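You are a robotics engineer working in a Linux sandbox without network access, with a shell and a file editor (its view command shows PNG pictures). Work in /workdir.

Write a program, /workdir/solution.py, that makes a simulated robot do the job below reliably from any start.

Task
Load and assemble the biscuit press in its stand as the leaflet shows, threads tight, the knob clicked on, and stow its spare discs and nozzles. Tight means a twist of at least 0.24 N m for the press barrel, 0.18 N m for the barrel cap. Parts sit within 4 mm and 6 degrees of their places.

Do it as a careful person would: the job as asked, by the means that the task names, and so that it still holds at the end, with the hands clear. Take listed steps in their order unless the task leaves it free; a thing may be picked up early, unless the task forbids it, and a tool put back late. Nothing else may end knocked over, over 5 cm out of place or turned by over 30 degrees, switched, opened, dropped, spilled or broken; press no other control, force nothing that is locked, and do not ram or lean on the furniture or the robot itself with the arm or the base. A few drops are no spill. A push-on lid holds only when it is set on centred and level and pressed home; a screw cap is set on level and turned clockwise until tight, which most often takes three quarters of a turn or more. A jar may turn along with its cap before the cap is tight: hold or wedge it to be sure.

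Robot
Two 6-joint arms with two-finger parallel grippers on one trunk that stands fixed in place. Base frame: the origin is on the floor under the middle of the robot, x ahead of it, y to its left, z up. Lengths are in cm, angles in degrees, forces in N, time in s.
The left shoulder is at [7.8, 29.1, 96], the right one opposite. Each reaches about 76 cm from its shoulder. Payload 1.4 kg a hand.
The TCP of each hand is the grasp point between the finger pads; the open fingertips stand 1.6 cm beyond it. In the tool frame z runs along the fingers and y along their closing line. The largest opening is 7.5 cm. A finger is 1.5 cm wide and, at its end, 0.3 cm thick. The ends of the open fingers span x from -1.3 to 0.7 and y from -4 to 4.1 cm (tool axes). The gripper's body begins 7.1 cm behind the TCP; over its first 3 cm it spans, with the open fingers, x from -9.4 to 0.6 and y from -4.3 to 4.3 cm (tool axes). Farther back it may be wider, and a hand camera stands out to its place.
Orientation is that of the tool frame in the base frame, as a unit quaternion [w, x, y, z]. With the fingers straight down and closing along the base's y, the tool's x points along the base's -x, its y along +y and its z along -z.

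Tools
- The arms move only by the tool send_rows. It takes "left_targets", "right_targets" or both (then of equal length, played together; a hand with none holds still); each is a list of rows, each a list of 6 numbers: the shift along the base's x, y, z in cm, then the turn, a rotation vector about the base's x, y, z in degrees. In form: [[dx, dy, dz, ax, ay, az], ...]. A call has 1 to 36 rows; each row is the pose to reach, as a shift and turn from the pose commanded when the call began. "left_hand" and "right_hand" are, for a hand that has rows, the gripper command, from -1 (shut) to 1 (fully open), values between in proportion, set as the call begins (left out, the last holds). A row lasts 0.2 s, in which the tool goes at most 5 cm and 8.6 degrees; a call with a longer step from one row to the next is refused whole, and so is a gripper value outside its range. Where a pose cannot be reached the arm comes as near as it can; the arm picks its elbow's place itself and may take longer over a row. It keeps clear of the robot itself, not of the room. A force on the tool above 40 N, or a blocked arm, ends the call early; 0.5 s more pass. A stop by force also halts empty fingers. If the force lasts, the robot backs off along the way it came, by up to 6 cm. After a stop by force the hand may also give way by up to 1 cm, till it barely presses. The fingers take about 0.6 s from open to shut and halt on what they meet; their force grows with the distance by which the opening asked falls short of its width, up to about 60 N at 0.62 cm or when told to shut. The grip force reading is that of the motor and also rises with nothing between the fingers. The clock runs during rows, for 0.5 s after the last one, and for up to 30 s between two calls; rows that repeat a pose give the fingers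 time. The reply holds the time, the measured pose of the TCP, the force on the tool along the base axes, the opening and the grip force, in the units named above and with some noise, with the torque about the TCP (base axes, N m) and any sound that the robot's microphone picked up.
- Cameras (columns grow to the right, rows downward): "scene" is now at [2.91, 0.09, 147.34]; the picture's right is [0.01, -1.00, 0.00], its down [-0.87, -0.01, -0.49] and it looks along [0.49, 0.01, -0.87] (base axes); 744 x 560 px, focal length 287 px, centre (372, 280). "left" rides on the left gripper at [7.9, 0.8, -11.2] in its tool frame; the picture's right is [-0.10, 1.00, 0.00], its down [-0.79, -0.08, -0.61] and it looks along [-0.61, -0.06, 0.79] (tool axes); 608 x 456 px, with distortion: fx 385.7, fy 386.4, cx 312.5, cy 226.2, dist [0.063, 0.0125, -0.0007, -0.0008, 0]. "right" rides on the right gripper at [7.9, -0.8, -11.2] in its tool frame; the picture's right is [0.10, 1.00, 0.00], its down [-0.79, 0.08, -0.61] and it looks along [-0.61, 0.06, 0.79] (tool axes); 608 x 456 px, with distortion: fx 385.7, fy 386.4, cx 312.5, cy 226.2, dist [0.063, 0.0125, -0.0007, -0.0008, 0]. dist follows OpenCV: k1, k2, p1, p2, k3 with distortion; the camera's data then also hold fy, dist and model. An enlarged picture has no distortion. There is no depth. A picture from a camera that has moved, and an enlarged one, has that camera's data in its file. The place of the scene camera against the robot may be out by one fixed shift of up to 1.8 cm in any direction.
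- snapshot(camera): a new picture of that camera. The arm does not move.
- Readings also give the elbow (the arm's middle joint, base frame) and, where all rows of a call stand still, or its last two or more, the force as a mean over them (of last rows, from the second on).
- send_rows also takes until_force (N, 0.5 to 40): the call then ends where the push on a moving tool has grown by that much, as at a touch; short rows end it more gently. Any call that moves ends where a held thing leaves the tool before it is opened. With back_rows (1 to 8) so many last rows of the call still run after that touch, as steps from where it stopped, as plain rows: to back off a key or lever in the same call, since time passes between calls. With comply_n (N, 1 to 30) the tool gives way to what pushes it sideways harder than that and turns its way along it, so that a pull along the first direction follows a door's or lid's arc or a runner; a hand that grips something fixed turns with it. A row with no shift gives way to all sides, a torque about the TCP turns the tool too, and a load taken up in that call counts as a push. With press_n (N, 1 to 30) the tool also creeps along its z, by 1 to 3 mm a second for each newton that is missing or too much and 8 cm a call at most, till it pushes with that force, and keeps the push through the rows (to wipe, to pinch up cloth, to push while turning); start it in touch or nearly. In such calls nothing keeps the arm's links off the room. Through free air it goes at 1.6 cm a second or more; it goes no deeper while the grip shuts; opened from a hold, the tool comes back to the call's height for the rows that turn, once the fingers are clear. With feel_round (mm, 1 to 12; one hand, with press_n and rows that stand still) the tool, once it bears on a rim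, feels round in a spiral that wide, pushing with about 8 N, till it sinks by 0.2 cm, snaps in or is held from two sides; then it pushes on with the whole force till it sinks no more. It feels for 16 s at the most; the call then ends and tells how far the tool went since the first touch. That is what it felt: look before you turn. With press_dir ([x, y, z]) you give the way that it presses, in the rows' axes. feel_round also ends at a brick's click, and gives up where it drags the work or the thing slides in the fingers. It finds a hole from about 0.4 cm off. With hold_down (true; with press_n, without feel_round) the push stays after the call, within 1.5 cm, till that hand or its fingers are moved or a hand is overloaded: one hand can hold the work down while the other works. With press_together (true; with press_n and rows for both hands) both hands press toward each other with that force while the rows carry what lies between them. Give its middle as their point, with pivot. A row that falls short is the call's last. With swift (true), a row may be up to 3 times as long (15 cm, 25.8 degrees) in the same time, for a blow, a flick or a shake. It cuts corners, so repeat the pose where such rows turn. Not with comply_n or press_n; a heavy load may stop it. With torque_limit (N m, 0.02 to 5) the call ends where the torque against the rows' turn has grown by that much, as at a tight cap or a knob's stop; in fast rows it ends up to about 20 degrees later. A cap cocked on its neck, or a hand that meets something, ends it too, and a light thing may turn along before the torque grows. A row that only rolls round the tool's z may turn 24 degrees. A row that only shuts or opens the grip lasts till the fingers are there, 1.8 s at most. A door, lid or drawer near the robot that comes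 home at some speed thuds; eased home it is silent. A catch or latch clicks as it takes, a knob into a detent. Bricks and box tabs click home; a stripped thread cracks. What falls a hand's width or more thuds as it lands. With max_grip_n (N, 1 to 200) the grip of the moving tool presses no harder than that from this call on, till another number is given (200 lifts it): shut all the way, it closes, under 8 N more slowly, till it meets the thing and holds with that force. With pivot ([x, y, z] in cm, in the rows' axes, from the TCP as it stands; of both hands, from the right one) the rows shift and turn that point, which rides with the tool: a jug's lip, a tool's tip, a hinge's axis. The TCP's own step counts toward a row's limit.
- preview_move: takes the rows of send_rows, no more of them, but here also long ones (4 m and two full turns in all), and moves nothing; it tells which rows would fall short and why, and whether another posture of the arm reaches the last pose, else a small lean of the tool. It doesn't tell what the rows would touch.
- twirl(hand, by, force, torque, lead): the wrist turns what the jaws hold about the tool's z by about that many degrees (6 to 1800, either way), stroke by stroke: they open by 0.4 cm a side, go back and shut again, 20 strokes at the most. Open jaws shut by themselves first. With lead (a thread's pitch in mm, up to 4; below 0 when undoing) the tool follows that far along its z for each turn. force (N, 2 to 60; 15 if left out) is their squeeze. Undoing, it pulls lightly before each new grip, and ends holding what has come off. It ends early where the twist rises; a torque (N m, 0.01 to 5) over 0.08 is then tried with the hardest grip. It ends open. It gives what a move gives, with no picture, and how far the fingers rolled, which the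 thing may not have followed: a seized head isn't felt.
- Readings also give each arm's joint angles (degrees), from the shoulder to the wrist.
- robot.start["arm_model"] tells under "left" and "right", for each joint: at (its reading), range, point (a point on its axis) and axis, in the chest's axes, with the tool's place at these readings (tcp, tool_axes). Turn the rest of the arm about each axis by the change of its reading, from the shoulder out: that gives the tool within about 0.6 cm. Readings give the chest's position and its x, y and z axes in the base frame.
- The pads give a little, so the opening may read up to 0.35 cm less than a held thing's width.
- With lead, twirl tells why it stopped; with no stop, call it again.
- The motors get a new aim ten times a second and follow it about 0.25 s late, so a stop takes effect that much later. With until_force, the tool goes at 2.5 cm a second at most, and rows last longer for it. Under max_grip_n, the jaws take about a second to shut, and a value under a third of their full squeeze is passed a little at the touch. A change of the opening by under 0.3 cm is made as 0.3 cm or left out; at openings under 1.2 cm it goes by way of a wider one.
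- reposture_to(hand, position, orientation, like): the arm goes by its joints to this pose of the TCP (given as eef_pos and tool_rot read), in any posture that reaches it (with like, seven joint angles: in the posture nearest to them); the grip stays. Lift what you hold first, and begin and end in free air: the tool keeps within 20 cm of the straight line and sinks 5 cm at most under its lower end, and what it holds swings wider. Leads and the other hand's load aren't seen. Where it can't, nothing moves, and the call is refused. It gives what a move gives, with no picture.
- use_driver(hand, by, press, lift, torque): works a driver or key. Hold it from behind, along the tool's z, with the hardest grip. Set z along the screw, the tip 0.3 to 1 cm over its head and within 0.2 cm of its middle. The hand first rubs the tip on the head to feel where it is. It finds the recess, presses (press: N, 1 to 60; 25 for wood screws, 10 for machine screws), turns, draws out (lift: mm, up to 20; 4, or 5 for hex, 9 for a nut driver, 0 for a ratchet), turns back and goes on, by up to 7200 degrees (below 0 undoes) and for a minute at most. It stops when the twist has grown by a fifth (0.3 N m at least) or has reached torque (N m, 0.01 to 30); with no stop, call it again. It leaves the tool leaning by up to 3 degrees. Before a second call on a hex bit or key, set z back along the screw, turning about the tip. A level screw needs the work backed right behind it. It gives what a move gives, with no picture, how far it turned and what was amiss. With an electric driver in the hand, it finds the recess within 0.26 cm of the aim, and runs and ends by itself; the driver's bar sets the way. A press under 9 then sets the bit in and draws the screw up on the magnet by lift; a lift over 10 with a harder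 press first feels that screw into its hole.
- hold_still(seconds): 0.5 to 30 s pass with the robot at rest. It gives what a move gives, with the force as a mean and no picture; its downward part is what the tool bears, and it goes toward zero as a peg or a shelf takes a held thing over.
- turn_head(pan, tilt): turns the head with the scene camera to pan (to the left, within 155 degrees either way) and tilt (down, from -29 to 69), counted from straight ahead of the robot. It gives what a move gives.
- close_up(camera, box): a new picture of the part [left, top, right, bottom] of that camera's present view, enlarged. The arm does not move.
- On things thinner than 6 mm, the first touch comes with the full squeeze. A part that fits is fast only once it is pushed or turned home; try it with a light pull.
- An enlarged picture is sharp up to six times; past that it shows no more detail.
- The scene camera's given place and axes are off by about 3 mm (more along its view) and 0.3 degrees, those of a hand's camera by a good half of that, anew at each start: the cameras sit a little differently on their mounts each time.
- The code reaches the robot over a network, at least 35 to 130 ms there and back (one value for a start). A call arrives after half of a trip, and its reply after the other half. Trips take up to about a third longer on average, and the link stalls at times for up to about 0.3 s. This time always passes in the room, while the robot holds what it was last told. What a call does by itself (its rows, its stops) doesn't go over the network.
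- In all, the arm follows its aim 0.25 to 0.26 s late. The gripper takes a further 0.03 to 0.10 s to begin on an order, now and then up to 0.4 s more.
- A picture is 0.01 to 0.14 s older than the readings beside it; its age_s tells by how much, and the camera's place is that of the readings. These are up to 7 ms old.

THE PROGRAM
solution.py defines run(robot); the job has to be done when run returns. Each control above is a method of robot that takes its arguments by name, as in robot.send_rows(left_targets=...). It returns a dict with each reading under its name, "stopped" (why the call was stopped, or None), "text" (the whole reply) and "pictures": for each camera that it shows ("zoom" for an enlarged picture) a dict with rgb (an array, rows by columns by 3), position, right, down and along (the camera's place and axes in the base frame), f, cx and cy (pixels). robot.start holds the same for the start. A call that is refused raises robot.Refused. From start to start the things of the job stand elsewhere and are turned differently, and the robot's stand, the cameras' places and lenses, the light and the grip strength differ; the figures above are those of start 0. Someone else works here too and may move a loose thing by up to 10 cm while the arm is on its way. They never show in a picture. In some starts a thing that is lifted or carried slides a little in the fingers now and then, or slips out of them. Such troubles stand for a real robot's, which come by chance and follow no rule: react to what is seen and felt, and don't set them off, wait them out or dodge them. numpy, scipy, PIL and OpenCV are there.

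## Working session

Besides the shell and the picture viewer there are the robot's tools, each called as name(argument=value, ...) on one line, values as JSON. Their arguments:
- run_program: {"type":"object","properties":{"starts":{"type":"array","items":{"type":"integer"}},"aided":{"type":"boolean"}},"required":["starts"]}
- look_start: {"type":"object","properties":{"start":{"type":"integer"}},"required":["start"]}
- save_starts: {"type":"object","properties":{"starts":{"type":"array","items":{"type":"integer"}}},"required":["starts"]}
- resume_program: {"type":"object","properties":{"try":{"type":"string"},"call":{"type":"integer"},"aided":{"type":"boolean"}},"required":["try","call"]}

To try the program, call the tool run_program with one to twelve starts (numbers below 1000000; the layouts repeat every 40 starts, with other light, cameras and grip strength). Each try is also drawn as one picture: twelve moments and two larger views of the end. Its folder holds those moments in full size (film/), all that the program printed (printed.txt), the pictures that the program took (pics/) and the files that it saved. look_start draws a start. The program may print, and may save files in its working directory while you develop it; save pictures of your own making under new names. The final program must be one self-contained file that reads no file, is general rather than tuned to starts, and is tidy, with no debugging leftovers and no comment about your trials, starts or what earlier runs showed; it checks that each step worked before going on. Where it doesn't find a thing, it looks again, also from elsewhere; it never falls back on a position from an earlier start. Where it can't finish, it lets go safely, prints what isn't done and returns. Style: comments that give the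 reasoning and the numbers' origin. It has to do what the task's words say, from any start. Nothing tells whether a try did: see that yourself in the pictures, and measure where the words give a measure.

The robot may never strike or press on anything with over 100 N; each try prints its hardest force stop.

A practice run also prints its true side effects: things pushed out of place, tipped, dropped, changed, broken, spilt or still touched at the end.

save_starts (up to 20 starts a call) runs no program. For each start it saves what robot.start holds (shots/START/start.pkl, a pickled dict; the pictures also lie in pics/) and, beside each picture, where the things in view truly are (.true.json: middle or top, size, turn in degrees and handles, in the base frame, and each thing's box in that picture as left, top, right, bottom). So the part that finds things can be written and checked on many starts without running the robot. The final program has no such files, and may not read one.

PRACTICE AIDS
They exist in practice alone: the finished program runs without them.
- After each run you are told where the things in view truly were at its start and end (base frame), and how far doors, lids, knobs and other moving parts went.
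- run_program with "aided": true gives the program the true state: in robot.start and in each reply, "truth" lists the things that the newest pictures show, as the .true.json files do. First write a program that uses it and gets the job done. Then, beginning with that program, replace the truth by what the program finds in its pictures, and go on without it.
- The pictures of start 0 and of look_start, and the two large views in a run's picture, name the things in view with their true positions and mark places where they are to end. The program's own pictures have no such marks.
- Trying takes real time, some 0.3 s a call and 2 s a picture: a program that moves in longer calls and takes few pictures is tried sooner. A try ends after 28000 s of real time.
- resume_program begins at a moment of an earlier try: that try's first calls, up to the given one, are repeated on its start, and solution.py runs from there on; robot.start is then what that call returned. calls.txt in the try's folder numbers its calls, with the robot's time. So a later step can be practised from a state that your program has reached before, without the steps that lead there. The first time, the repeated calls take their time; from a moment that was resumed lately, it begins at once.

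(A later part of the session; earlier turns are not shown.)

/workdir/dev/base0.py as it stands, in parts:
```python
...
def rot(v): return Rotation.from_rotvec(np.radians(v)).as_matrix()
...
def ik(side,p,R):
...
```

```bash
cd /workdir; cat dev/base0.py dev/exp3.py; cat dev/models0.py dev/lib.py dev/mont.py
```

```text
import numpy as np, pickle, os, time
from scipy.spatial.transform import Rotation
np.set_printoptions(precision=2,suppress=True,linewidth=160)
def rot(v): return Rotation.from_rotvec(np.radians(v)).as_matrix()
def rotvec(R): return np.degrees(Rotation.from_matrix(R).as_rotvec())
def rx(a): return rot([a,0,0])
def ry(a): return rot([0,a,0])
def rz(a): return rot([0,0,a])
DOWN=np.diag([-1.,1,-1])
LO=np.array([-148,-88,2,-88,2,-118.]);HI=np.array([173,118,175,88,178,118.])
def fk(side,q):
    s=1 if side=='right' else -1
    A=rz(s*q[0]); p=np.array([6,-30*s,96.])+A@[2,0,0]+A@ry(q[1])@[0,0,26.4]+A@ry(q[1]+q[2]-90)@[24.5,0,6]
    B=A@ry(q[1]+q[2]+q[3]-180); p=p+B@[0,0,-7.4]
    R=B@rx(-s*(q[4]-90))@rz(-s*q[5])@DOWN
    return p+R@[4.4,0,16.63],R
def ik(side,p,R):
    s=1 if side=='right' else -1
    P=p-R@[4.4,0,16.63]-[6,-30*s,96.]
    az=np.degrees(np.arctan2(P[1],P[0]))
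    a,b,c=Rotation.from_matrix(rz(-az)@R@DOWN).as_euler('YXZ',degrees=True)
    r=np.hypot(P[0],P[1])-2+7.4*np.sin(np.radians(a)); h=P[2]+7.4*np.cos(np.radians(a))
    d=np.hypot(r,h);l2=np.hypot(24.5,6)
    if d>26.4+l2: return None
    q1=np.degrees(np.arctan2(r,h)-np.arccos((26.4**2+d*d-l2*l2)/(2*26.4*d)))
    q3=np.degrees(np.arccos((d*d-26.4**2-l2*l2)/(2*26.4*l2))+np.arctan2(6,24.5))
    return np.array([s*az,q1,q3,a+180-q1-q3,90-s*b,-s*c])
def margin(q): return -99 if q is None else min((q-LO).min(),(HI-q).min(),q[2]-25)
class Bot:
    def __init__(s,robot): s.robot=robot;s.r=robot.start;s.log=[('start',{},s.r)]
    def call(s,name,**k):
        r=getattr(s.robot,name)(**k); s.log.append((name,k,r))
        if 'left_eef_pos' in r: s.r=r
        return r
    def pose(s,h):
        q=s.r[h+'_tool_rot']; return np.array(s.r[h+'_eef_pos']),Rotation.from_quat([*q[1:],q[0]]).as_matrix()
    def q(s,h): return np.delete(np.array(s.r[h+'_joint angles']),2)
    def joint_move(s,h,q1,settle=2,**k):
        q0=s.q(h);p0,R0=fk(h,q0)
        for n in range(2,80):
            P=[fk(h,q0+(q1-q0)*i/n) for i in range(n+1)]
            if all(np.linalg.norm(a[0]-b[0])<4 and np.linalg.norm(rotvec(a[1]@b[1].T))<8 for a,b in zip(P,P[1:])): break
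        P=P[1:]+[P[-1]]*settle
        while P:
            c,P=P[:20],P[20:]
            r=s.call('send_rows',**{h+'_targets':[[*map(float,p-p0),*map(float,rotvec(R@R0.T))] for p,R in c]},**k)
            p0,R0=c[-1]
            if r['stopped'] or 'reach' in r['text']: print('STOP',r['stopped'],[l for l in r['text'].split('\n') if 'reach' in l])
        return r
    def save(s,name='log.pkl'):
        pickle.dump([(n,k,{a:b for a,b in r.items()}) for n,k,r in s.log],open(name,'wb'))
def project(pic,X):
    d=np.array(X)-pic['position']; z=d@pic['along']
    return np.array([pic['cx']+pic['f']*(d@pic['right'])/z,pic['cy']+pic['f']*(d@pic['down'])/z])
def run(robot):
    b=Bot(robot); rng=np.random.default_rng(1); h='left'
    park=np.array([-45,0,95,80,90,0.])
    b.joint_move('right',park)
    qc=ik('left',np.array([42,10,92.]),rz(-30)@ry(-15)@DOWN)
    b.joint_move('left',qc,settle=3)
    def jstep(d,n=1,**k):
        nonlocal qc
        p0,R0=fk(h,qc); qc=qc+d; p,R=fk(h,qc)
        return b.call('send_rows',left_targets=[[*map(float,p-p0),*map(float,rotvec(R@R0.T))]]*n,**k)
    sg=np.array([1,1,-1,1,1,1.])
    for s,n in ((1,30),(-1,45)):
        for i in range(n): jstep(sg*s*0.2)
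    print('ramp end',len(b.log))
    # touch
    b.joint_move('left',ik('left',np.array([39,32,80.]),DOWN),settle=3,left_hand=-1)
    def show(t): print(t,b.pose(h)[0],b.q(h),b.r['left_contact_force'],b.r['left_moment'],b.r['stopped'])
    show('above')
    r=b.call('send_rows',left_targets=[[0,0,-0.5*i,0,0,0] for i in range(1,16)],until_force=6); show('touch'); print(r['text'])
    b.call('hold_still',seconds=1); show('hold')
    for i in range(4): b.call('send_rows',left_targets=[[0,0,-0.3,0,0,0]]*3); show('push')
    b.call('send_rows',left_targets=[[0,0,i,0,0,0] for i in (1,2,3,4,5,5,5)]); show('up5')
    b.call('send_rows',left_targets=[[0,0,-i,0,0,0] for i in (1,2,3,3)]); show('down3')
    r=b.call('send_rows',left_targets=[[0]*6]*20,press_n=10); show('press'); print(r['text'])
    b.call('hold_still',seconds=1); show('hold')
    b.call('send_rows',left_targets=[[0,0,i,0,0,0] for i in (1,2,3,4,5,5,5)]); show('up5')
    b.joint_move('left',ik('left',np.array([30,30,92.]),DOWN),settle=3,left_hand=1)
    p0,R0=b.pose(h); out=[]
    while len(out)<260:
        az=rng.uniform(-75,25); r_=rng.uniform(10,30); p=np.array([6+r_*np.cos(np.radians(az)),30+r_*np.sin(np.radians(az)),rng.uniform(75,95)])
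        R=rz(az+rng.uniform(-115,115))@ry(-rng.uniform(-30,45))@DOWN; q=ik(h,p,R)
        if margin(q)<3 or q[2]<112 or p[0]<15: continue
        r=b.call('preview_move',left_targets=[[*map(float,p-p0),*map(float,rotvec(R@R0.T))]])
        out.append((q,r['text']))
        if len(out)<6: print(q,r['text'],list(r))
    pickle.dump(out,open('prev.pkl','wb'))
    b.save()
def finger_solids(opening):
    solids=[block("black",(-4.3,0,-9),(10.4,18,5.8))]
    for s in (-1,1):
        for (z0,b0,t0),(z1,b1,t1) in (((1.75,-0.6,0.25),(-1.1,-2.4,0.65)),((-1.1,-2.4,0.65),(-6.2,-6.5,2.4))):
            solids.append(hull("black",[(x,s*(opening/2+y),z) for z,b,t in ((z0,b0,t0),(z1,b1,t1)) for x,y in ((0.72,0),(0.72,t),(b,0),(b,t*.6))]))
    return solids
STAND0=dict(L=21,W=9.5,H=2,sx=-5.8,so=3.55,si=2.88,sh=0.8,kx=2.5,ky=2.4,kl=5.45,kw=1.5,kh=1.8,il=4.45,iw=0.55,px=8.3,py=2.4,pr=0.9,ph=0.8,pr2=0.55,ph2=1.2)
def stand(d):
    g=type('o',(),d)
    S=[block("wood",(0,0,g.H/2),(g.L,g.W,g.H)),turned("grey",g.H+g.sh-0.02,g.H+g.sh,g.so,bore=g.si,at=(g.sx,0),sides=6,bore_sides=6,edges="t"),
       turned("wood",g.H,g.H+g.sh-0.02,g.so,bore=g.si,at=(g.sx,0),sides=6,bore_sides=6,edges="b")]
    for s in (-1,1):
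        t=(g.kw-g.iw)/2; e=(g.kl-g.il)/2
        for k in (-1,1):
            S.append(block("wood",(g.kx,s*g.ky+k*(g.iw+t)/2,g.H+g.kh/2),(g.kl,t,g.kh)))
            S.append(block("wood",(g.kx+k*(g.il+e)/2,s*g.ky,g.H+g.kh/2),(e,g.iw,g.kh)))
        S.append(turned("wood",g.H,g.H+g.ph,g.pr,at=(g.px,s*g.py)))
        S.append(turned("wood",g.H+g.ph,g.H+g.ph2,g.pr,g.pr2,at=(g.px,s*g.py),edges="ft"))
    return S
def G(d): return type('o',(),d)
RING0=dict(a=2.8,h=1.6,b=2.3,lh=0.4,lb=1.9)
def ring(d):
    g=G(d); return [turned("teal",0,g.lh,g.a,bore=g.lb,sides=6,edges="bft"),turned("teal",g.lh,g.h,g.a,bore=g.b,sides=6,edges="bft")]
CAP0=dict(r=2.67,h=1.5,b=0.5,rb=2.7)
def cap(d):
    g=G(d); return [turned("teal",0,g.h,g.rb,g.r,bore=g.b)]
KNOB0=dict(r=1.8,h=2.9,sr=1.0,sh=1.6,ch=2.65,cr=1.55)
def knob(d):
    g=G(d); return [turned("white",0,g.sh,g.sr,edges="bf"),turned("white",g.sh,g.ch,g.r,edges="bft"),turned("white",g.ch,g.h,g.r,g.cr,edges="ft")]
PL0=dict(r=1.9,h=0.6,rr=0.35,H=9.2,ch=8.95,cr=0.2)
def plunger(d):
    g=G(d); return [turned("white",0,g.h,g.r),turned("steel",g.h,g.ch,g.rr,edges="bft"),turned("steel",g.ch,g.H,g.rr,g.cr,edges="t")]
NZ0=dict(r=1.22,h=1.3,H=3.8,tr=0.55,tb=0.43)
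def nozzle(d):
    g=G(d); return [turned("steel",0,g.h,g.r,edges="bf"),turned("steel",g.h,g.H,g.r,g.tr,bore=g.tb,edges="ft")]
BA0=dict(r=2.2,b=2.0,H=10,z0=1.4,z1=2.1,rb=2.21,tr=2.25,t0=0.2,t1=0.85)
def barrel(d):
    g=G(d); return [turned("glass",0,g.H,g.r,bore=g.b),turned("teal",g.z0,g.z1,g.rb,bore=g.r-.05)]
ROLL0=dict(r=1.75,h=5,c=0.15)
def roll(d):
    g=G(d); return [turned("yellow",0,g.h,g.r)]
DISC0=dict(r=2.2,h=0.4)
def disc(d,m='red'):
    g=G(d); return [turned(m,-g.h/2,g.h/2,g.r)]
BA0=dict(r=2.2,H=10,z0=1.3,z1=2.0,rb=2.215)
def barrel(d):
    g=G(d); return [turned("glass",0,g.H,g.r,edges="f"),turned("teal",g.z0,g.z1,g.rb,edges="bt")]
KNOB0=dict(r=1.8,h=2.88,sr=1.05,sh=1.55,ch=2.5,cr=1.6)
def knob(d):
    g=G(d); return [turned("white",0,g.sh,g.sr,edges="bf"),turned("white",g.sh,g.ch,g.r,edges="bft"),turned("white",g.ch,g.h,g.r,g.cr,edges="ft")]
import glob,pickle,sys,time,json
for _f in sorted(glob.glob('/workdir/src/[a-c]_*.py')): exec(compile(open(_f).read(),_f,'exec'))
exec(open('/workdir/dev/models0.py').read())
sys.path.insert(0,'/workdir/dev')
from mont import mont
np.set_printoptions(precision=2,suppress=True,linewidth=200)
def tool_pose(r,h):
    q=r[h+'_tool_rot']; return pose(r[h+'_eef_pos'],Rotation.from_quat([*q[1:],q[0]]).as_matrix())
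def overlay(pic,bodies,scale=2,crop=True,raw=None,pad=25):
    im=cv2.resize(np.clip(pic.rgb if raw is None else raw,0,255).astype(np.uint8),None,fx=scale,fy=scale,interpolation=cv2.INTER_CUBIC)
    placed=[inv(pic.pose)@b.pose for b in bodies]; allp=[]
    for i,b in enumerate(bodies):
        if b.covariance is None: continue
        o=Outline(pic,bodies,placed,i)
        if not len(o.points): continue
        off,mer=o.candidates(pic,3); ok=(mer*(abs(off)<1.2)).max(1)
        for p,k in zip(o.pixels,ok):
            cv2.circle(im,tuple(np.round(((p+.5)*scale-.5)*8).astype(int)),8,(0,255,0) if k>0.5 else (255,255,0) if k>0.15 else (255,0,0),-1,cv2.LINE_AA,3)
        allp.append(o.pixels)
    if crop and allp:
        P=np.vstack(allp);c=(P.min(0)+P.max(0))/2;w=max(np.ptp(P[:,0])/2+pad,(np.ptp(P[:,1])/2+pad)*4/3)
        im=cv2.getRectSubPix(im,(int(2*w*scale),int(1.5*w*scale)),tuple(c*scale))
    return im
def load_log(n): return pickle.load(open(glob.glob(f'/workdir/runs/{n:03d}_*')[0]+'/log.pkl','rb'))
from scipy.spatial import cKDTree
def calib_dims(views,model,d,names,iters=6,cam=(0.5,1.5),prior_sd=0.3):
    """views: list of (pic,bodies); bodies[0] is the part. Camera poses are free."""
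    d=dict(d)
    for it in range(iters):
        S=model(d); Sp=[model({**d,n:d[n]+1e-4}) for n in names]
        H=np.eye(len(names))/prior_sd**2; g=np.zeros(len(names)); sc=[];rms=[]
        for pic,B in views:
            B[0].solids=S; B[0].covariance=spread(1e-3,1e-3) if not B[0].held else spread(*cam)
            fit(pic,B,spread(*cam)); sc.append(B[0].score)
            placed=[inv(pic.pose)@b.pose for b in B]; o=Outline(pic,B,placed,0); T=placed[0]
            if len(o.points)<10: continue
            sp=max(4*norm(T[:3,3])/pic.focal[0],0.15); eye=inv(T)[:3,3]
            P0=edge_samples(S,eye,sp)[0]; idx=cKDTree(apply(T,P0)).query(o.points)[1]
            P=o.points; pull=pic.focal[0]/P[:,2:]*np.c_[o.normals,-(o.normals*P[:,:2]).sum(1)/P[:,2]]
            Jd=np.zeros((len(P),len(names)))
            for k,s in enumerate(Sp):
                P1=edge_samples(s,eye,sp)[0]
                if len(P1)==len(P0): Jd[:,k]=(((P1-P0)[idx]/1e-4)@T[:3,:3].T*pull).sum(1)
            Jc=np.c_[pull,np.radians(np.cross(P,pull))]
            w_=max(3.0-0.6*it,0.8); off,mer=o.candidates(pic,6); vote=mer*np.exp(-.5*(off/w_)**2); sh=vote/(vote.sum(1,keepdims=True)+.15)
            tr=sh.sum(1); tg=(sh*off).sum(1)/(tr+1e-9); rms.append(np.sqrt((tr*tg**2).sum()/tr.sum()))
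            A=Jc.T@(Jc*tr[:,None])+np.linalg.inv(spread(*cam)); Bm=Jc.T@(Jd*tr[:,None])
            H+=Jd.T@(Jd*tr[:,None])-Bm.T@np.linalg.solve(A,Bm); g+=Jd.T@(tr*tg)-Bm.T@np.linalg.solve(A,Jc.T@(tr*tg))
        dx=np.linalg.solve(H,g)*(1.5 if it<iters-2 else 1)
        for n,x in zip(names,dx): d[n]+=x
    print(f'score {np.mean(sc):.2f} rms {np.mean(rms):.2f}',' '.join(f'{n}={d[n]:.3f}({s:.3f})' for n,s in zip(names,np.sqrt(np.diag(np.linalg.inv(H))))))
    return d
def hand_views(L,idx,solids,T0,search=3):
    V=[]
    for i in idx:
        (h,shot),=L[i][2]['pictures'].items(); cam=L[i][1]['camera']; pic=Picture(shot)
        B=[Body(solids,T0,spread(1e-3,1e-3))]
        if cam!='scene':
            rr=[x[2] for x in L[:i+1] if 'left_eef_pos' in x[2]][-1]
            B.append(Body(finger_solids(rr[cam+'_opening']),tool_pose(rr,cam),held=True))
        fit(pic,B,spread(1,3),search=search); V.append((pic,B))
    return V
def png_views(run,nums,solids,T0,search=3):
    V=[]
    for n in nums:
        f=glob.glob(f'/workdir/runs/{run:03d}_*/pics/{n:03d}_*.png')[0]; shot=json.load(open(f[:-3]+'json')); shot['rgb']=cv2.imread(f)[...,::-1]
        pic=Picture(shot); B=[Body(solids,T0,spread(1e-3,1e-3))]
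        if pic.pose[2,3]<135:
            s=1 if pic.pose[1,3]>-8 else -1
            C=pose([7.9,0.77*s,-11.25],Rotation.from_matrix(np.array([[-.097*s,.995,0],[-.787,-.077*s,-.612],[-.61,-.06*s,.79]]).T).as_matrix())
            B.append(Body(finger_solids(7.5),pic.pose@inv(C),held=True))
        fit(pic,B,spread(1,3),search=search); V.append((pic,B))
    return V
import sys,cv2,numpy as np,glob
def mont(files,cols,w,out='/workdir/view/m.png'):
    ims=[]
    for f in files:
        im=cv2.imread(f) if isinstance(f,str) else np.ascontiguousarray(f[...,::-1])
        im=cv2.resize(im,(w,w*3//4),interpolation=cv2.INTER_AREA)
        if isinstance(f,str): cv2.putText(im,f.split('/')[-1][:-4],(3,12),0,0.45,(0,255,255),1)
        ims.append(im)
    while len(ims)%cols: ims.append(np.zeros_like(ims[0]))
    cv2.imwrite(out,np.vstack([np.hstack(ims[i:i+cols]) for i in range(0,len(ims),cols)]))
if __name__=='__main__':
    d=glob.glob(f'/workdir/runs/{int(sys.argv[1]):03d}_*')[0]
    fs=[sorted(glob.glob(f'{d}/pics/{int(n):03d}_*.png'))[-1] for n in sys.argv[4:]]
    mont(fs,int(sys.argv[2]),int(sys.argv[3]))
```

```bash
cd /workdir; cat runs/007_start9/printed.txt | cut -c1-400 | head -120
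```

```text
ramp end 78
above [39.42 31.66 82.15] [ -3.1  28.8 105.2  42.8  88.4  -3.7] [0.2, -0.2, 1.6] [0.0, 0.09, 0.0] None
touch [39.74 31.75 74.59] [ -3.3  39.3 108.7  28.8  88.4  -3.8] [1.4, -1.1, 2.0] [-0.03, 0.09, 0.03] None
t: 68.3
left_eef_pos: [39.74, 31.75, 74.59]
left_tool_rot: [0.029, 0.005, 1.0, -0.012]
left_contact_force: [1.4, -1.1, 2.0]
left_moment: [-0.03, 0.09, 0.03]
left_opening: 0.0
left_finger_force: 39.7
left_joint angles: [-3.3, 39.3, 0.0, 108.7, 28.8, 88.4, -3.8]
left_elbow: [24.69, 31.08, 116.4]
right_eef_pos: [23.38, -47.51, 101.94]
right_tool_rot: [0.03, 0.385, 0.922, -0.013]
right_contact_force: [1.3, -0.2, -0.2]
right_moment: [0.04, 0.02, -0.03]
right_opening: 7.5
right_finger_force: 0.1
right_joint angles: [-45.2, 1.2, 0.0, 93.9, 81.2, 90.0, 0.1]
right_elbow: [7.81, -31.8, 122.42]
left joints allow a turn about the tool's z of: [120.0, -120.0]
chest position: [0.0, -0.01, 96.01]
chest axes: [[1.0, 0.0, 0.0], [0.0, 1.0, 0.0], [0.0, 0.0, 1.0]]
head pan, tilt: [7.4, 63.8]
hold [39.77 31.76 74.56] [ -3.3  39.3 108.7  28.7  88.4  -3.8] [-0.1, -0.7, 1.8] [-0.01, 0.06, 0.0] None
push [39.79 31.78 74.47] [ -3.3  39.5 108.7  28.4  88.4  -3.8] [0.4, -0.3, 4.8] [-0.04, 0.07, 0.03] None
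push [39.78 31.79 74.45] [ -3.3  39.5 108.7  28.4  88.4  -3.8] [0.0, -0.2, 7.4] [0.03, 0.08, -0.01] None
push [39.78 31.77 74.42] [ -3.3  39.6 108.7  28.4  88.4  -3.8] [-2.2, -0.5, 9.9] [0.01, 0.06, -0.02] None
push [39.79 31.76 74.41] [ -3.3  39.6 108.7  28.3  88.4  -3.8] [-1.6, -1.9, 10.9] [0.0, 0.06, -0.01] None
up5 [39.02 31.72 76.28] [ -3.3  36.7 108.6  32.8  88.4  -3.8] [1.5, -0.8, -1.4] [0.01, -0.08, 0.01] None
down3 [39.5  31.81 75.1 ] [ -3.4  38.5 108.7  30.   88.4  -3.8] [-0.6, -0.4, 1.4] [-0.02, 0.06, 0.01] None
press [39.59 31.84 74.39] [ -3.4  39.7 108.7  28.7  88.4  -3.8] [-1.8, -2.6, 12.2] [0.06, 0.05, 0.03] None
t: 82.3
left_eef_pos: [39.59, 31.84, 74.39]
left_tool_rot: [0.026, 0.004, 1.0, -0.012]
left_contact_force: [-1.8, -2.6, 12.2]
left_mean force: [-1.75, -1.03, 10.13]
left_moment: [0.06, 0.05, 0.03]
left_opening: 0.0
left_finger_force: 39.2
left_joint angles: [-3.4, 39.7, 0.0, 108.7, 28.7, 88.4, -3.8]
left_elbow: [24.8, 31.1, 116.31]
right_eef_pos: [23.37, -47.5, 101.95]
right_tool_rot: [0.03, 0.385, 0.922, -0.013]
right_contact_force: [1.8, -0.6, 0.5]
right_mean force: [0.98, -0.68, 0.61]
right_moment: [0.06, -0.01, -0.05]
right_opening: 7.5
right_finger_force: 0.0
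right_joint angles: [-45.2, 1.1, 0.0, 94.0, 81.1, 90.0, 0.1]
right_elbow: [7.81, -31.8, 122.42]
left joints allow a turn about the tool's z of: [120.0, -120.0]
chest position: [-0.02, -0.02, 96.01]
chest axes: [[1.0, 0.0, 0.0002], [0.0, 1.0, 0.0002], [-0.0002, -0.0002, 1.0]]
head pan, tilt: [7.4, 63.8]
hold [39.59 31.84 74.39] [ -3.5  39.7 108.7  28.8  88.4  -3.8] [-2.1, -1.2, 12.5] [0.05, 0.08, 0.02] None
up5 [38.75 31.8  76.14] [ -3.5  37.  108.5  33.2  88.3  -3.8] [0.4, -0.5, -1.9] [-0.03, -0.05, 0.04] None
[ 11.3   21.95 131.35  26.62  83.39  90.68] every row is in reach ['stopped', 'text', 'every row is in reach', 'pictures']
[-14.58   9.11 137.5   37.86  84.28  51.89] every row is in reach ['stopped', 'text', 'every row is in reach', 'pictures']
[ 53.44  -7.76 151.44  43.74  97.21 -43.95] left hand would fall short: row 1 (row 1: the arm would meet the robot's body; short by 5.8 cm and 30.0 degrees; no clear posture reaches the last pose from here) ['stopped', 'text', 'left hand would fall short', 'pictures']
[ -19.84    7.61  145.48   36.39   48.12 -104.05] every row is in reach ['stopped', 'text', 'every row is in reach', 'pictures']
[ 24.86 -35.53 151.81  56.84 104.46  64.23] left hand would fall short: row 1 (row 1: the arm would meet the robot's body; short by 1.9 cm and 5.0 degrees; no clear posture reaches the last pose from here; it does with the tool turned by [-20.0, 23.0, 0.0] degrees about the base axes) ['stopped', 'text', 'left hand would fall short', 'pictures']
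```

View /workdir/start0/pics/000_scene.png

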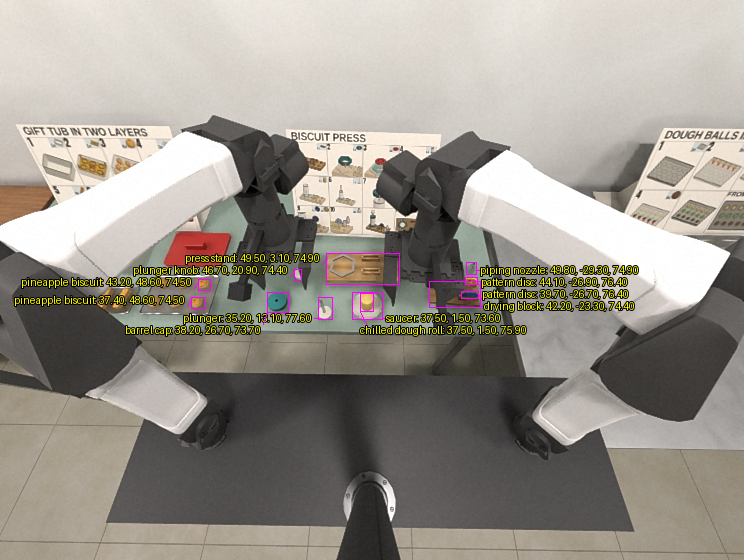

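```bash
cd /workdir; cat > dev/an7.py <<'E'
exec(open('dev/base0.py').read())
L=pickle.load(open('runs/007_start9/log.pkl','rb'))
h='left'
def rp(r):
    q=r[h+'_tool_rot']; return np.array(r[h+'_eef_pos']),Rotation.from_quat([*q[1:],q[0]]).as_matrix()
p,R=rp(L[0][2]); 
out=[]
for i,(n,k,r) in enumerate(L):
    if n=='send_rows' and 'left_targets' in k:
        d=np.array(k['left_targets'][-1]); p=p+d[:3]; R=rot(d[3:])@R
    if 'left_eef_pos' not in r: continue
    qc=ik(h,p,R); pm,Rm=rp(r); qm=ik(h,pm,Rm)
    out.append((i,qc,qm,r))
    if i<95: print(i,n[:4],'cmd',qc,'lag',qc-qm,'dp',p-pm,'F',r['left_contact_force'],r['left_moment'])
pickle.dump(out,open('dev/an7.pkl','wb'))
E
python3 dev/an7.py
```

```text
0 star cmd [16.47 13.81 95.18 69.88 91.04 16.  ] lag [0. 0. 0. 0. 0. 0.] dp [0. 0. 0.] F [-0.1, 1.1, 0.0] [0.07, 0.03, -0.02]
1 send cmd [16.47 13.81 95.18 69.88 91.04 16.  ] lag [ 0.05  0.06 -0.05  0.11 -0.03 -0.07] dp [-0.03 -0.02  0.  ] F [-1.0, 0.7, 1.0] [0.01, -0.03, 0.01]
2 send cmd [29.11 27.61 83.07 54.4  89.74 -0.93] lag [ 0.22  1.72 -1.94 -0.76 -1.   -0.9 ] dp [ 0.81 -0.88 -0.23] F [-4.6, 2.1, -1.4] [0.08, 0.03, 0.06]
3 send cmd [29.31 27.81 82.87 54.6  89.94 -0.73] lag [ 0.32  1.55 -1.65 -0.72 -0.93 -0.68] dp [ 0.65 -0.87 -0.26] F [-3.1, 2.9, -1.3] [0.03, 0.02, 0.03]
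4 send cmd [29.51 28.02 82.67 54.8  90.13 -0.53] lag [ 0.5   1.68 -1.87 -0.53 -0.7  -0.5 ] dp [ 0.63 -0.95 -0.25] F [-3.2, 2.7, 0.0] [0.05, 0.03, 0.08]
5 send cmd [29.71 28.22 82.47 55.   90.33 -0.33] lag [ 0.38  1.48 -1.74 -0.38 -0.52 -0.39] dp [ 0.58 -0.78 -0.18] F [-4.2, 1.7, -1.5] [0.06, -0.01, -0.01]
6 send cmd [29.91 28.42 82.27 55.2  90.53 -0.13] lag [ 0.41  1.69 -2.   -0.03 -0.38 -0.24] dp [ 0.55 -0.76 -0.22] F [-3.3, 2.4, -0.6] [0.07, 0.0, 0.01]
7 send cmd [30.11 28.62 82.07 55.4  90.73  0.07] lag [ 0.47  1.37 -1.46  0.21 -0.13  0.06] dp [ 0.26 -0.58 -0.26] F [-3.1, 2.5, -1.3] [0.03, 0.01, -0.02]
8 send cmd [30.31 28.82 81.87 55.6  90.93  0.27] lag [ 0.44  1.52 -1.66  0.46  0.03  0.18] dp [ 0.26 -0.52 -0.28] F [-2.4, 2.9, -1.0] [0.01, 0.02, 0.01]
9 send cmd [30.51 29.02 81.67 55.8  91.13  0.47] lag [ 0.54  1.68 -1.81  0.64  0.22  0.4 ] dp [ 0.23 -0.54 -0.32] F [-2.5, 2.4, -0.4] [0.03, 0.02, -0.02]
10 send cmd [30.71 29.22 81.46 56.   91.33  0.67] lag [ 0.45  1.75 -1.89  0.74  0.42  0.64] dp [ 0.28 -0.45 -0.33] F [-2.7, 2.0, -1.5] [-0.02, -0.02, -0.02]
11 send cmd [30.91 29.42 81.26 56.2  91.53  0.87] lag [ 0.47  1.79 -2.03  0.94  0.62  0.8 ] dp [ 0.27 -0.41 -0.3 ] F [-3.9, 2.0, -1.2] [0.03, 0.03, -0.09]
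12 send cmd [31.11 29.62 81.06 56.4  91.73  1.07] lag [ 0.45  1.34 -1.09  1.11  0.74  0.68] dp [-0.12 -0.11 -0.44] F [-3.2, 3.0, -0.7] [-0.03, -0.03, -0.08]
13 send cmd [31.31 29.82 80.86 56.61 91.93  1.27] lag [ 0.63  1.53 -1.25  1.28  0.94  0.87] dp [-0.18 -0.18 -0.5 ] F [-4.1, 3.2, -2.0] [-0.05, -0.02, -0.06]
14 send cmd [31.51 30.02 80.66 56.81 92.13  1.47] lag [ 0.56  1.71 -1.44  1.52  1.18  0.79] dp [-0.13 -0.06 -0.54] F [-3.5, 2.2, -0.9] [-0.04, -0.01, -0.06]
15 send cmd [31.71 30.22 80.46 57.01 92.33  1.67] lag [ 0.31  1.8  -1.52  1.57  0.83  0.6 ] dp [-0.08  0.02 -0.56] F [-1.9, 2.3, -1.8] [-0.08, -0.05, -0.04]
16 send cmd [31.9  30.42 80.26 57.21 92.53  1.87] lag [ 0.39  1.4  -1.68  1.63  1.09  0.75] dp [-0.01 -0.02 -0.21] F [-3.6, 3.5, -0.5] [-0.08, -0.06, -0.05]
17 send cmd [32.1  30.62 80.06 57.41 92.73  2.07] lag [ 0.59  1.51 -1.75  1.67  1.33  0.95] dp [-0.05 -0.1  -0.26] F [-3.5, 2.9, -1.7] [-0.06, -0.04, -0.03]
18 send cmd [32.3  30.82 79.86 57.61 92.93  2.27] lag [ 0.6   1.5  -1.62  1.55  1.2   1.1 ] dp [-0.09 -0.14 -0.31] F [-4.0, 2.9, -1.7] [-0.06, 0.01, -0.07]
19 send cmd [32.5  31.02 79.65 57.81 93.13  2.47] lag [ 0.55  1.81 -1.98  1.86  1.2   1.08] dp [-0.05 -0.12 -0.36] F [-2.1, 2.7, -1.1] [-0.05, -0.01, -0.07]
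20 send cmd [32.7  31.22 79.45 58.01 93.33  2.67] lag [ 0.51  1.5  -1.38  1.45  1.04  0.71] dp [-0.12 -0.06 -0.41] F [-3.8, 3.1, -1.1] [-0.07, -0.01, -0.02]
21 send cmd [32.9  31.43 79.25 58.21 93.53  2.87] lag [ 0.59  1.7  -1.56  1.59  1.09  0.7 ] dp [-0.14 -0.1  -0.47] F [-3.1, 2.4, -1.0] [-0.07, -0.01, -0.02]
22 send cmd [33.1  31.63 79.05 58.41 93.72  3.07] lag [ 0.49  1.9  -1.81  1.79  1.12  0.61] dp [-0.08 -0.04 -0.5 ] F [-2.6, 3.2, -0.8] [-0.05, -0.02, 0.0]
23 send cmd [33.3  31.83 78.85 58.61 93.92  3.27] lag [ 0.59  1.9  -1.86  1.89  1.22  0.72] dp [-0.12 -0.07 -0.47] F [-3.6, 2.0, -0.3] [-0.04, -0.01, -0.05]
24 send cmd [33.5  32.03 78.65 58.81 94.12  3.47] lag [ 0.53  1.74 -1.78  1.84  1.12  0.8 ] dp [-0.12 -0.06 -0.4 ] F [-3.6, 2.9, -0.8] [-0.08, -0.04, -0.04]
25 send cmd [33.7  32.23 78.45 59.01 94.32  3.67] lag [ 0.51  1.61 -1.6   1.52  1.41  0.73] dp [-0.02 -0.   -0.39] F [-3.5, 2.7, -2.2] [-0.08, -0.02, -0.07]
26 send cmd [33.9  32.43 78.25 59.21 94.52  3.87] lag [ 0.42  1.33 -1.32  1.4   1.31  0.77] dp [-0.05  0.05 -0.31] F [-3.9, 2.8, -1.3] [-0.03, -0.02, -0.04]
27 send cmd [34.1  32.63 78.04 59.41 94.72  4.07] lag [ 0.39  1.55 -1.52  1.57  1.1   0.81] dp [-0.07  0.02 -0.38] F [-3.2, 3.0, -0.7] [-0.07, -0.01, -0.03]
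28 send cmd [34.3  32.83 77.84 59.61 94.92  4.27] lag [ 0.42  1.73 -1.71  1.8   1.02  0.87] dp [-0.12 -0.01 -0.42] F [-2.6, 1.6, -0.2] [-0.03, -0.03, -0.07]
29 send cmd [34.5  33.03 77.64 59.81 95.12  4.47] lag [ 0.37  1.86 -1.89  1.97  0.96  0.95] dp [-0.11 -0.   -0.43] F [-1.5, 2.2, -0.3] [-0.04, -0.02, -0.04]
30 send cmd [34.7  33.23 77.44 60.02 95.32  4.67] lag [ 0.51  2.03 -2.05  2.15  1.14  0.98] dp [-0.15 -0.03 -0.48] F [-2.3, 2.4, -0.8] [-0.04, -0.03, 0.0]
31 send cmd [34.9  33.43 77.24 60.22 95.52  4.87] lag [ 0.57  1.86 -2.22  2.05  1.28  1.  ] dp [-0.04 -0.11 -0.28] F [-2.5, 2.6, -1.4] [-0.04, -0.02, -0.03]
32 send cmd [35.1  33.63 77.04 60.42 95.72  5.07] lag [ 0.52  1.81 -2.15  2.03  1.25  0.96] dp [-0.04 -0.07 -0.28] F [-3.7, 2.4, -1.1] [-0.05, -0.03, -0.05]
33 send cmd [34.9  33.43 77.24 60.22 95.52  4.87] lag [ 0.34  1.57 -1.86  1.68  1.1   0.77] dp [ 0.04 -0.01 -0.24] F [-3.8, 3.9, -0.6] [-0.07, -0.04, -0.02]
34 send cmd [34.7  33.23 77.44 60.02 95.32  4.67] lag [ 0.12  1.17 -1.02  1.15  0.86  0.56] dp [-0.02  0.16 -0.34] F [-3.8, 4.1, -2.0] [-0.08, -0.01, -0.05]
35 send cmd [34.5  33.03 77.64 59.81 95.12  4.47] lag [ 0.09  1.07 -0.91  1.05  0.63  0.31] dp [-0.04  0.14 -0.32] F [-1.4, 0.6, -0.2] [-0.08, 0.0, -0.05]
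36 send cmd [34.3  32.83 77.84 59.61 94.92  4.27] lag [-0.04  0.86 -0.7   0.86  0.44  0.18] dp [-0.01  0.18 -0.27] F [-1.0, 0.9, -0.2] [-0.03, -0.02, 0.0]
37 send cmd [34.1  32.63 78.04 59.41 94.72  4.07] lag [-0.21  0.68 -0.51  0.63  0.24 -0.13] dp [ 0.05  0.24 -0.24] F [-2.4, 2.1, 0.7] [-0.04, -0.01, 0.02]
38 send cmd [33.9  32.43 78.25 59.21 94.52  3.87] lag [-0.37  0.45 -0.24  0.4   0.05 -0.28] dp [ 0.08  0.3  -0.2 ] F [-1.2, -0.3, 0.1] [-0.01, 0.02, -0.02]
39 send cmd [33.7  32.23 78.45 59.01 94.32  3.67] lag [-0.54  0.28 -0.08  0.21 -0.15 -0.46] dp [ 0.14  0.37 -0.16] F [-1.3, 0.5, -0.4] [-0.07, -0.03, 0.03]
40 send cmd [33.5  32.03 78.65 58.81 94.12  3.47] lag [-0.46  0.11  0.07  0.05 -0.32 -0.61] dp [ 0.1   0.28 -0.11] F [-1.0, -0.5, 0.6] [0.0, -0.05, 0.02]
41 send cmd [33.3  31.83 78.85 58.61 93.92  3.27] lag [-0.49 -0.14  0.35 -0.17 -0.5  -0.74] dp [ 0.07  0.27 -0.06] F [-1.2, 0.0, -0.7] [0.02, 0.01, 0.04]
42 send cmd [33.1  31.63 79.05 58.41 93.72  3.07] lag [-0.49 -0.35  0.61 -0.4  -0.65 -0.64] dp [ 0.03  0.23 -0.04] F [2.1, -1.6, 0.9] [0.01, 0.01, 0.01]
43 send cmd [32.9  31.43 79.25 58.21 93.53  2.87] lag [-0.6  -0.53  0.8  -0.61 -0.83 -0.75] dp [0.06 0.26 0.  ] F [2.1, -2.4, 0.9] [0.02, 0.0, 0.04]
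44 send cmd [32.7  31.22 79.45 58.01 93.33  2.67] lag [-0.54 -0.78  0.72 -0.92 -0.95 -0.71] dp [0.18 0.08 0.21] F [2.4, -3.0, 1.7] [0.04, 0.03, 0.02]
45 send cmd [32.5  31.02 79.65 57.81 93.13  2.47] lag [-0.69 -0.95  0.85 -1.08 -1.13 -0.76] dp [0.23 0.12 0.27] F [3.1, -2.6, 0.3] [0.05, 0.03, 0.03]
46 send cmd [32.3  30.82 79.86 57.61 92.93  2.27] lag [-0.72 -1.16  1.04 -1.25 -1.3  -0.79] dp [0.21 0.11 0.32] F [1.2, -1.5, 0.0] [0.03, 0.01, 0.07]
47 send cmd [32.1  30.62 80.06 57.41 92.73  2.07] lag [-0.61 -1.28  0.84 -1.16 -1.2  -0.85] dp [0.25 0.03 0.49] F [3.7, -2.8, 0.9] [0.06, 0.01, 0.06]
48 send cmd [31.9  30.42 80.26 57.21 92.53  1.87] lag [-0.77 -1.49  1.06 -1.35 -1.38 -0.87] dp [0.27 0.08 0.54] F [2.4, -2.9, 0.5] [0.09, 0.06, 0.03]
49 send cmd [31.71 30.22 80.46 57.01 92.33  1.67] lag [-0.77 -1.63  1.13 -1.48 -1.56 -1.02] dp [0.28 0.04 0.61] F [2.0, -2.1, 0.4] [0.08, 0.04, 0.08]
50 send cmd [31.51 30.02 80.66 56.81 92.13  1.47] lag [-0.47 -1.79  0.69 -1.1  -1.06 -0.89] dp [ 0.3  -0.07  0.91] F [3.0, -2.5, 0.9] [0.07, 0.05, 0.06]
51 send cmd [31.31 29.82 80.86 56.61 91.93  1.27] lag [-0.65 -1.98  0.82 -1.13 -1.28 -0.95] dp [0.3  0.01 0.98] F [2.7, -3.8, 0.3] [0.05, 0.03, 0.04]
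52 send cmd [31.11 29.62 81.06 56.4  91.73  1.07] lag [-0.68 -2.14  0.94 -1.28 -1.46 -1.09] dp [ 0.31 -0.02  1.04] F [2.9, -2.1, 0.1] [0.05, 0.03, 0.05]
53 send cmd [30.91 29.42 81.26 56.2  91.53  0.87] lag [-0.65 -2.08  1.11 -1.44 -1.58 -1.06] dp [ 0.26 -0.05  0.93] F [4.3, -3.0, 0.2] [0.06, 0.05, 0.02]
54 send cmd [30.71 29.22 81.46 56.   91.33  0.67] lag [-0.59 -2.15  1.09 -1.41 -1.29 -1.05] dp [ 0.29 -0.02  0.99] F [5.0, -3.0, 1.0] [0.07, 0.05, 0.05]
55 send cmd [30.51 29.02 81.67 55.8  91.13  0.47] lag [-0.49 -1.96  0.69 -1.18 -1.11 -0.73] dp [ 0.33 -0.09  1.04] F [3.7, -3.1, 0.8] [0.05, 0.08, 0.04]
56 send cmd [30.31 28.82 81.87 55.6  90.93  0.27] lag [-0.62 -1.95  0.58 -1.14 -1.23 -0.97] dp [ 0.39 -0.05  1.07] F [3.7, -3.5, 0.8] [0.07, 0.03, 0.05]
57 send cmd [30.11 28.62 82.07 55.4  90.73  0.07] lag [-0.55 -1.96  0.91 -1.33 -1.1  -0.83] dp [ 0.32 -0.02  0.94] F [4.3, -3.4, 0.3] [0.08, 0.05, 0.0]
58 send cmd [29.91 28.42 82.27 55.2  90.53 -0.13] lag [-0.53 -2.09  1.07 -1.55 -1.27 -0.91] dp [ 0.31 -0.09  0.96] F [3.6, -2.0, 0.7] [0.08, 0.04, 0.03]
59 send cmd [29.71 28.22 82.47 55.   90.33 -0.33] lag [-0.65 -1.97  0.77 -1.3  -1.29 -1.05] dp [ 0.37 -0.02  1.01] F [3.2, -1.8, 0.9] [0.07, 0.01, 0.04]
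60 send cmd [29.51 28.02 82.67 54.8  90.13 -0.53] lag [-0.58 -1.98  0.69 -1.14 -1.36 -0.74] dp [ 0.31 -0.09  1.05] F [4.1, -2.9, 1.7] [0.06, 0.05, 0.05]
61 send cmd [29.31 27.81 82.87 54.6  89.94 -0.73] lag [-0.72 -2.03  0.71 -1.17 -1.46 -0.88] dp [ 0.35 -0.02  1.08] F [2.7, -2.2, 0.3] [0.06, 0.04, 0.04]
62 send cmd [29.11 27.61 83.07 54.4  89.74 -0.93] lag [-0.57 -2.04  0.99 -1.42 -1.31 -0.99] dp [ 0.3  -0.05  0.97] F [3.7, -3.1, 0.7] [0.08, 0.0, 0.03]
63 send cmd [28.91 27.41 83.27 54.2  89.54 -1.13] lag [-0.45 -1.99  1.08 -1.45 -1.17 -0.91] dp [ 0.24 -0.08  0.9 ] F [3.7, -2.6, 0.2] [0.01, 0.02, 0.01]
64 send cmd [28.71 27.21 83.48 54.   89.34 -1.33] lag [-0.52 -2.05  1.08 -1.59 -1.34 -0.99] dp [ 0.31 -0.1   0.94] F [4.9, -2.4, 0.1] [0.09, 0.04, 0.06]
65 send cmd [28.51 27.01 83.68 53.8  89.14 -1.53] lag [-0.43 -2.1   1.02 -1.38 -1.21 -1.04] dp [ 0.24 -0.09  1.  ] F [3.7, -3.0, 0.6] [0.03, 0.03, 0.05]
66 send cmd [28.31 26.81 83.88 53.6  88.94 -1.73] lag [-0.3  -1.84  0.87 -1.51 -1.1  -0.59] dp [ 0.29 -0.22  0.9 ] F [4.3, -2.2, 1.1] [0.07, 0.03, 0.06]
67 send cmd [28.11 26.61 84.08 53.4  88.74 -1.93] lag [-0.41 -1.95  0.9  -1.47 -1.07 -0.61] dp [ 0.31 -0.14  0.96] F [2.1, -2.0, 0.2] [0.03, 0.02, 0.06]
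68 send cmd [27.91 26.41 84.28 53.2  88.54 -2.13] lag [-0.35 -2.17  1.1  -1.51 -1.16 -0.79] dp [ 0.23 -0.15  1.02] F [3.0, -3.0, 1.2] [0.05, 0.04, 0.06]
69 send cmd [27.71 26.21 84.48 52.99 88.34 -2.33] lag [-0.39 -2.29  1.2  -1.67 -1.19 -0.73] dp [ 0.26 -0.15  1.06] F [3.1, -3.3, 0.0] [0.08, 0.07, 0.09]
70 send cmd [27.51 26.01 84.68 52.79 88.14 -2.53] lag [-0.43 -1.86  0.74 -1.24 -1.39 -0.87] dp [ 0.26 -0.16  0.97] F [4.2, -2.1, 1.1] [0.07, 0.02, 0.03]
71 send cmd [27.31 25.81 84.88 52.59 87.94 -2.73] lag [-0.24 -1.68  0.44 -1.11 -1.04 -0.52] dp [ 0.3  -0.26  0.99] F [4.1, -3.1, 1.8] [0.09, 0.04, 0.07]
72 send cmd [27.11 25.61 85.08 52.39 87.74 -2.93] lag [-0.43 -1.85  0.57 -1.16 -1.26 -0.68] dp [ 0.31 -0.17  1.04] F [2.7, -2.2, 0.4] [0.03, 0.06, 0.06]
73 send cmd [26.91 25.41 85.29 52.19 87.54 -3.13] lag [-0.33 -2.02  0.76 -1.17 -0.98 -0.75] dp [ 0.25 -0.12  1.07] F [4.6, -1.5, 0.1] [0.08, 0.01, 0.07]
74 send cmd [26.71 25.21 85.49 51.99 87.34 -3.33] lag [-0.52 -2.12  0.87 -1.28 -1.19 -0.84] dp [ 0.29 -0.04  1.09] F [3.9, -2.6, 0.6] [0.01, 0.03, 0.05]
75 send cmd [26.51 25.01 85.69 51.79 87.14 -3.53] lag [-0.52 -1.8   0.52 -0.97 -1.33 -0.95] dp [ 0.28 -0.08  1.03] F [3.9, -2.8, 0.8] [0.03, 0.05, 0.06]
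76 send cmd [26.31 24.81 85.89 51.59 86.94 -3.73] lag [-0.66 -1.96  0.71 -1.06 -1.43 -1.09] dp [0.28 0.02 1.05] F [4.4, -2.7, 0.4] [0.04, 0.03, 0.04]
77 send cmd [26.12 24.61 86.09 51.39 86.74 -3.93] lag [-0.59 -1.98  0.65 -1.02 -1.22 -0.85] dp [0.29 0.01 1.09] F [3.4, -2.6, 1.2] [0.09, 0.05, 0.03]
78 send cmd [ -3.48  30.54 105.48  41.65  89.01  -3.84] lag [-0.35  1.73  0.18 -1.01  0.58 -0.06] dp [-0.14  0.37 -1.07] F [0.2, -0.2, 1.6] [0.0, 0.09, 0.0]
79 send cmd [ -3.48  40.86 109.05  27.75  89.01  -3.84] lag [-0.22  1.52  0.42 -1.05  0.58 -0.05] dp [-0.46  0.28 -1.01] F [1.4, -1.1, 2.0] [-0.03, 0.09, 0.03]
80 hold cmd [ -3.48  40.86 109.05  27.75  89.01  -3.84] lag [-0.21  1.52  0.35 -0.86  0.59 -0.04] dp [-0.49  0.27 -0.98] F [-0.1, -0.7, 1.8] [-0.01, 0.06, 0.0]
81 send cmd [ -3.48  41.33 109.1   27.24  89.01  -3.84] lag [-0.18  1.9   0.29 -1.07  0.6  -0.01] dp [-0.51  0.25 -1.19] F [0.4, -0.3, 4.8] [-0.04, 0.07, 0.03]
82 send cmd [ -3.48  41.81 109.13  26.72  89.01  -3.84] lag [-0.16  2.37  0.3  -1.54  0.6   0.01] dp [-0.5   0.24 -1.47] F [0.0, -0.2, 7.4] [0.03, 0.08, -0.01]
83 send cmd [ -3.48  42.29 109.16  26.22  89.01  -3.84] lag [-0.19  2.8   0.31 -1.99  0.6  -0.02] dp [-0.5   0.26 -1.74] F [-2.2, -0.5, 9.9] [0.01, 0.06, -0.02]
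84 send cmd [ -3.48  42.78 109.18  25.71  89.01  -3.84] lag [-0.21  3.26  0.36 -2.49  0.6  -0.04] dp [-0.51  0.27 -2.03] F [-1.6, -1.9, 10.9] [0.0, 0.06, -0.01]
85 send cmd [ -3.48  35.24 107.85  34.58  89.01  -3.84] lag [-0.2  -1.49 -0.7   1.7   0.62 -0.01] dp [0.26 0.31 1.1 ] F [1.5, -0.8, -1.4] [0.01, -0.08, 0.01]
86 send cmd [ -3.48  39.61 108.9   29.14  89.01  -3.84] lag [-0.11  1.08  0.27 -0.91  0.56 -0.05] dp [-0.22  0.22 -0.72] F [-0.6, -0.4, 1.4] [-0.02, 0.06, 0.01]
87 send cmd [ -3.48  39.61 108.9   29.14  89.01  -3.84] lag [-0.07 -0.05  0.22  0.38  0.57 -0.01] dp [-0.31  0.19 -0.01] F [-1.8, -2.6, 12.2] [0.06, 0.05, 0.03]
88 hold cmd [ -3.48  39.61 108.9   29.14  89.01  -3.84] lag [-0.07 -0.05  0.22  0.38  0.57 -0.01] dp [-0.31  0.19 -0.01] F [-2.1, -1.2, 12.5] [0.05, 0.08, 0.02]
89 send cmd [ -3.48  32.6  106.71  38.35  89.01  -3.84] lag [ 0.01 -4.45 -1.82  5.08  0.69 -0.02] dp [0.53 0.23 3.24] F [0.4, -0.5, -1.9] [-0.03, -0.05, 0.04]
90 send cmd [  0.02   3.05 107.64  68.32  90.77  -0.07] lag [ 0.85 -2.12 -2.69  6.    1.05  1.33] dp [-1.13 -0.18  2.24] F [2.3, 0.8, 0.7] [-0.09, -0.09, -0.04]
```

```bash
cd /workdir; for r in 004_start0 005_start9 006_start9; do echo $r; ls runs/$r/pics | grep png | tr '\n' ' '; echo; done; cat dev/exp2.py
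```

```text
004_start0
000_left.png 000_right.png 000_scene.png 003_scene.png 004_zoom.png 005_zoom.png 006_zoom.png 007_zoom.png 008_zoom.png 009_zoom.png 010_zoom.png 
005_start9
000_left.png 000_right.png 000_scene.png 005_scene.png 006_zoom.png 007_zoom.png 008_zoom.png 009_zoom.png 010_zoom.png 011_zoom.png 012_zoom.png 013_zoom.png 014_zoom.png 016_left.png 018_zoom.png 020_left.png 021_zoom.png 024_left.png 025_zoom.png 027_left.png 028_zoom.png 031_left.png 032_zoom.png 034_left.png 035_zoom.png 037_left.png 038_zoom.png 041_left.png 042_zoom.png 044_left.png 045_zoom.png 048_left.png 049_zoom.png 051_left.png 052_zoom.png 055_left.png 056_zoom.png 058_left.png 059_zoom.png 061_left.png 062_zoom.png 065_left.png 066_zoom.png 068_left.png 069_zoom.png 073_right.png 074_zoom.png 076_right.png 077_zoom.png 080_right.png 081_zoom.png 083_right.png 084_zoom.png 086_right.png 087_zoom.png 
006_start9
000_left.png 000_right.png 000_scene.png 005_scene.png 006_zoom.png 010_left.png 012_left.png 015_left.png 017_left.png 020_left.png 022_left.png 025_left.png 027_left.png 030_left.png 032_left.png 035_left.png 039_left.png 041_left.png 044_left.png 046_left.png 049_left.png 053_right.png 055_right.png 057_right.png 060_right.png 062_right.png 065_right.png 067_right.png 070_right.png 072_right.png 075_right.png 077_right.png 079_right.png 083_right.png 085_right.png 088_right.png 090_right.png 094_right.png 095_zoom.png 097_right.png 098_zoom.png 101_right.png 102_zoom.png 105_right.png 106_zoom.png 108_right.png 109_zoom.png 114_left.png 115_right.png 117_left.png 118_right.png 120_left.png 121_right.png 123_left.png 124_right.png 128_scene.png 129_zoom.png 131_scene.png 132_zoom.png 
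def look_pose(h,T,dist,az,tilt,side=0,d=(-0.8,0,0.6)):
    R=rz(az)@ry(-tilt)@rx(side)@DOWN
    c=np.array([7.9,0.8 if h=='left' else -0.8,-11.2]); d=np.array(d)+[0,-0.06 if h=='left' else 0.06,0]
    return np.array(T)-R@(c+d*dist),R
def run(robot):
    b=Bot(robot); rng=np.random.default_rng(1)
    T={}
    for t in robot.start['truth']: T.setdefault(t['name'],[]).append(t)
    park=np.array([-45,0,95,80,90,0.])
    b.joint_move('left',park); b.joint_move('right',park)
    b.call('turn_head',pan=0,tilt=58)
    r=b.call('snapshot',camera='scene'); pic=r['pictures']['scene']
    u,v=project(pic,T['press stand'][0]['centre']); b.call('close_up',camera='scene',box=[u-62,v-46.7,u+62,v+46.7])
    for h in ('left','right'):
        C=np.array(T['press stand'][0]['centre']); az0=np.degrees(np.arctan2(C[1]-(30 if h=='left' else -30),C[0]-6))
        n=0
        while n<16:
            p,R=look_pose(h,C+[*rng.uniform(-3,3,2),0],rng.uniform(22,36),az0+rng.uniform(-100,100),rng.uniform(-10,30),rng.uniform(-20,20),d=(-0.7,0,0.71))
            q=ik(h,p,R)
            if margin(q)<4 or p[2]<87 or q[2]>125 or p[0]>C[0]+3: continue
            n+=1
            b.joint_move(h,q,settle=4)
            r=b.call('snapshot',camera=h)
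        b.joint_move(h,park)
    h='right'
    for n,k in (('drying block',0),('piping nozzle',0),('piping nozzle',1)):
        C=np.array(T[n][k]['centre']); az0=np.degrees(np.arctan2(C[1]+30,C[0]-6))
        for daz,tilt,dist in [(0,5,22),(-60,5,22),(60,5,22),(30,30,22)]:
            p,R=look_pose(h,C,dist,az0+daz,tilt); p[2]=max(p[2],83)
            q=ik(h,p,R)
            if margin(q)<2 or q[2]>128: continue
            b.joint_move(h,q,settle=4)
            r=b.call('snapshot',camera=h); pic=r['pictures'][h]
            u,v=project(pic,C); w=170 if n=='drying block' else 90
            u=np.clip(u,w,608-w);v=np.clip(v,w*.75,456-w*.75)
            b.call('close_up',camera=h,box=[u-w,v-w*.75,u+w,v+w*.75])
    b.joint_move(h,park)
    # fingers at several openings
    for g in (1,0.3,-0.3,-1):
        b.call('send_rows',left_targets=[[0]*6]*4,right_targets=[[0]*6]*4,left_hand=g,right_hand=g)
        print('open',g,b.r['left_opening'],b.r['left_finger_force'])
        b.call('snapshot',camera='left');b.call('snapshot',camera='right')
    b.call('send_rows',left_targets=[[0]*6]*4,right_targets=[[0]*6]*4,left_hand=0,right_hand=1)
    # the left gripper seen by the scene camera
    for R in (rz(0)@ry(-30)@DOWN, rz(0)@ry(-30)@rz(-90)@DOWN):
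        p=np.array([40,8,100.]);q=ik('left',p,R);print(q)
        b.joint_move('left',q,settle=4); r=b.call('snapshot',camera='scene'); pic=r['pictures']['scene']
        u,v=project(pic,p+R@[-2,0,-6]); b.call('close_up',camera='scene',box=[u-100,v-75,u+100,v+75])
    # small steps
    b.joint_move('left',ik('left',np.array([42,10,88.]),rz(-30)@ry(-10)@DOWN),settle=4)
    np.set_printoptions(precision=2)
    for i in range(4):
        b.call('hold_still',seconds=0.5);print('hold',b.pose('left')[0],b.q('left'))
    for ax in range(3):
        for sgn in (1,-1):
            for i in range(6):
                d=[0]*6;d[ax]=0.1*sgn; p0=b.pose('left')[0]
                b.call('send_rows',left_targets=[d]*2);print(ax,sgn,b.pose('left')[0]-p0,b.q('left'),b.r['left_contact_force'])
    b.save()
```

```bash
cd /workdir; python3 dev/mont.py 6 2 700 128 129 131 132
```

```text
(no output)
```

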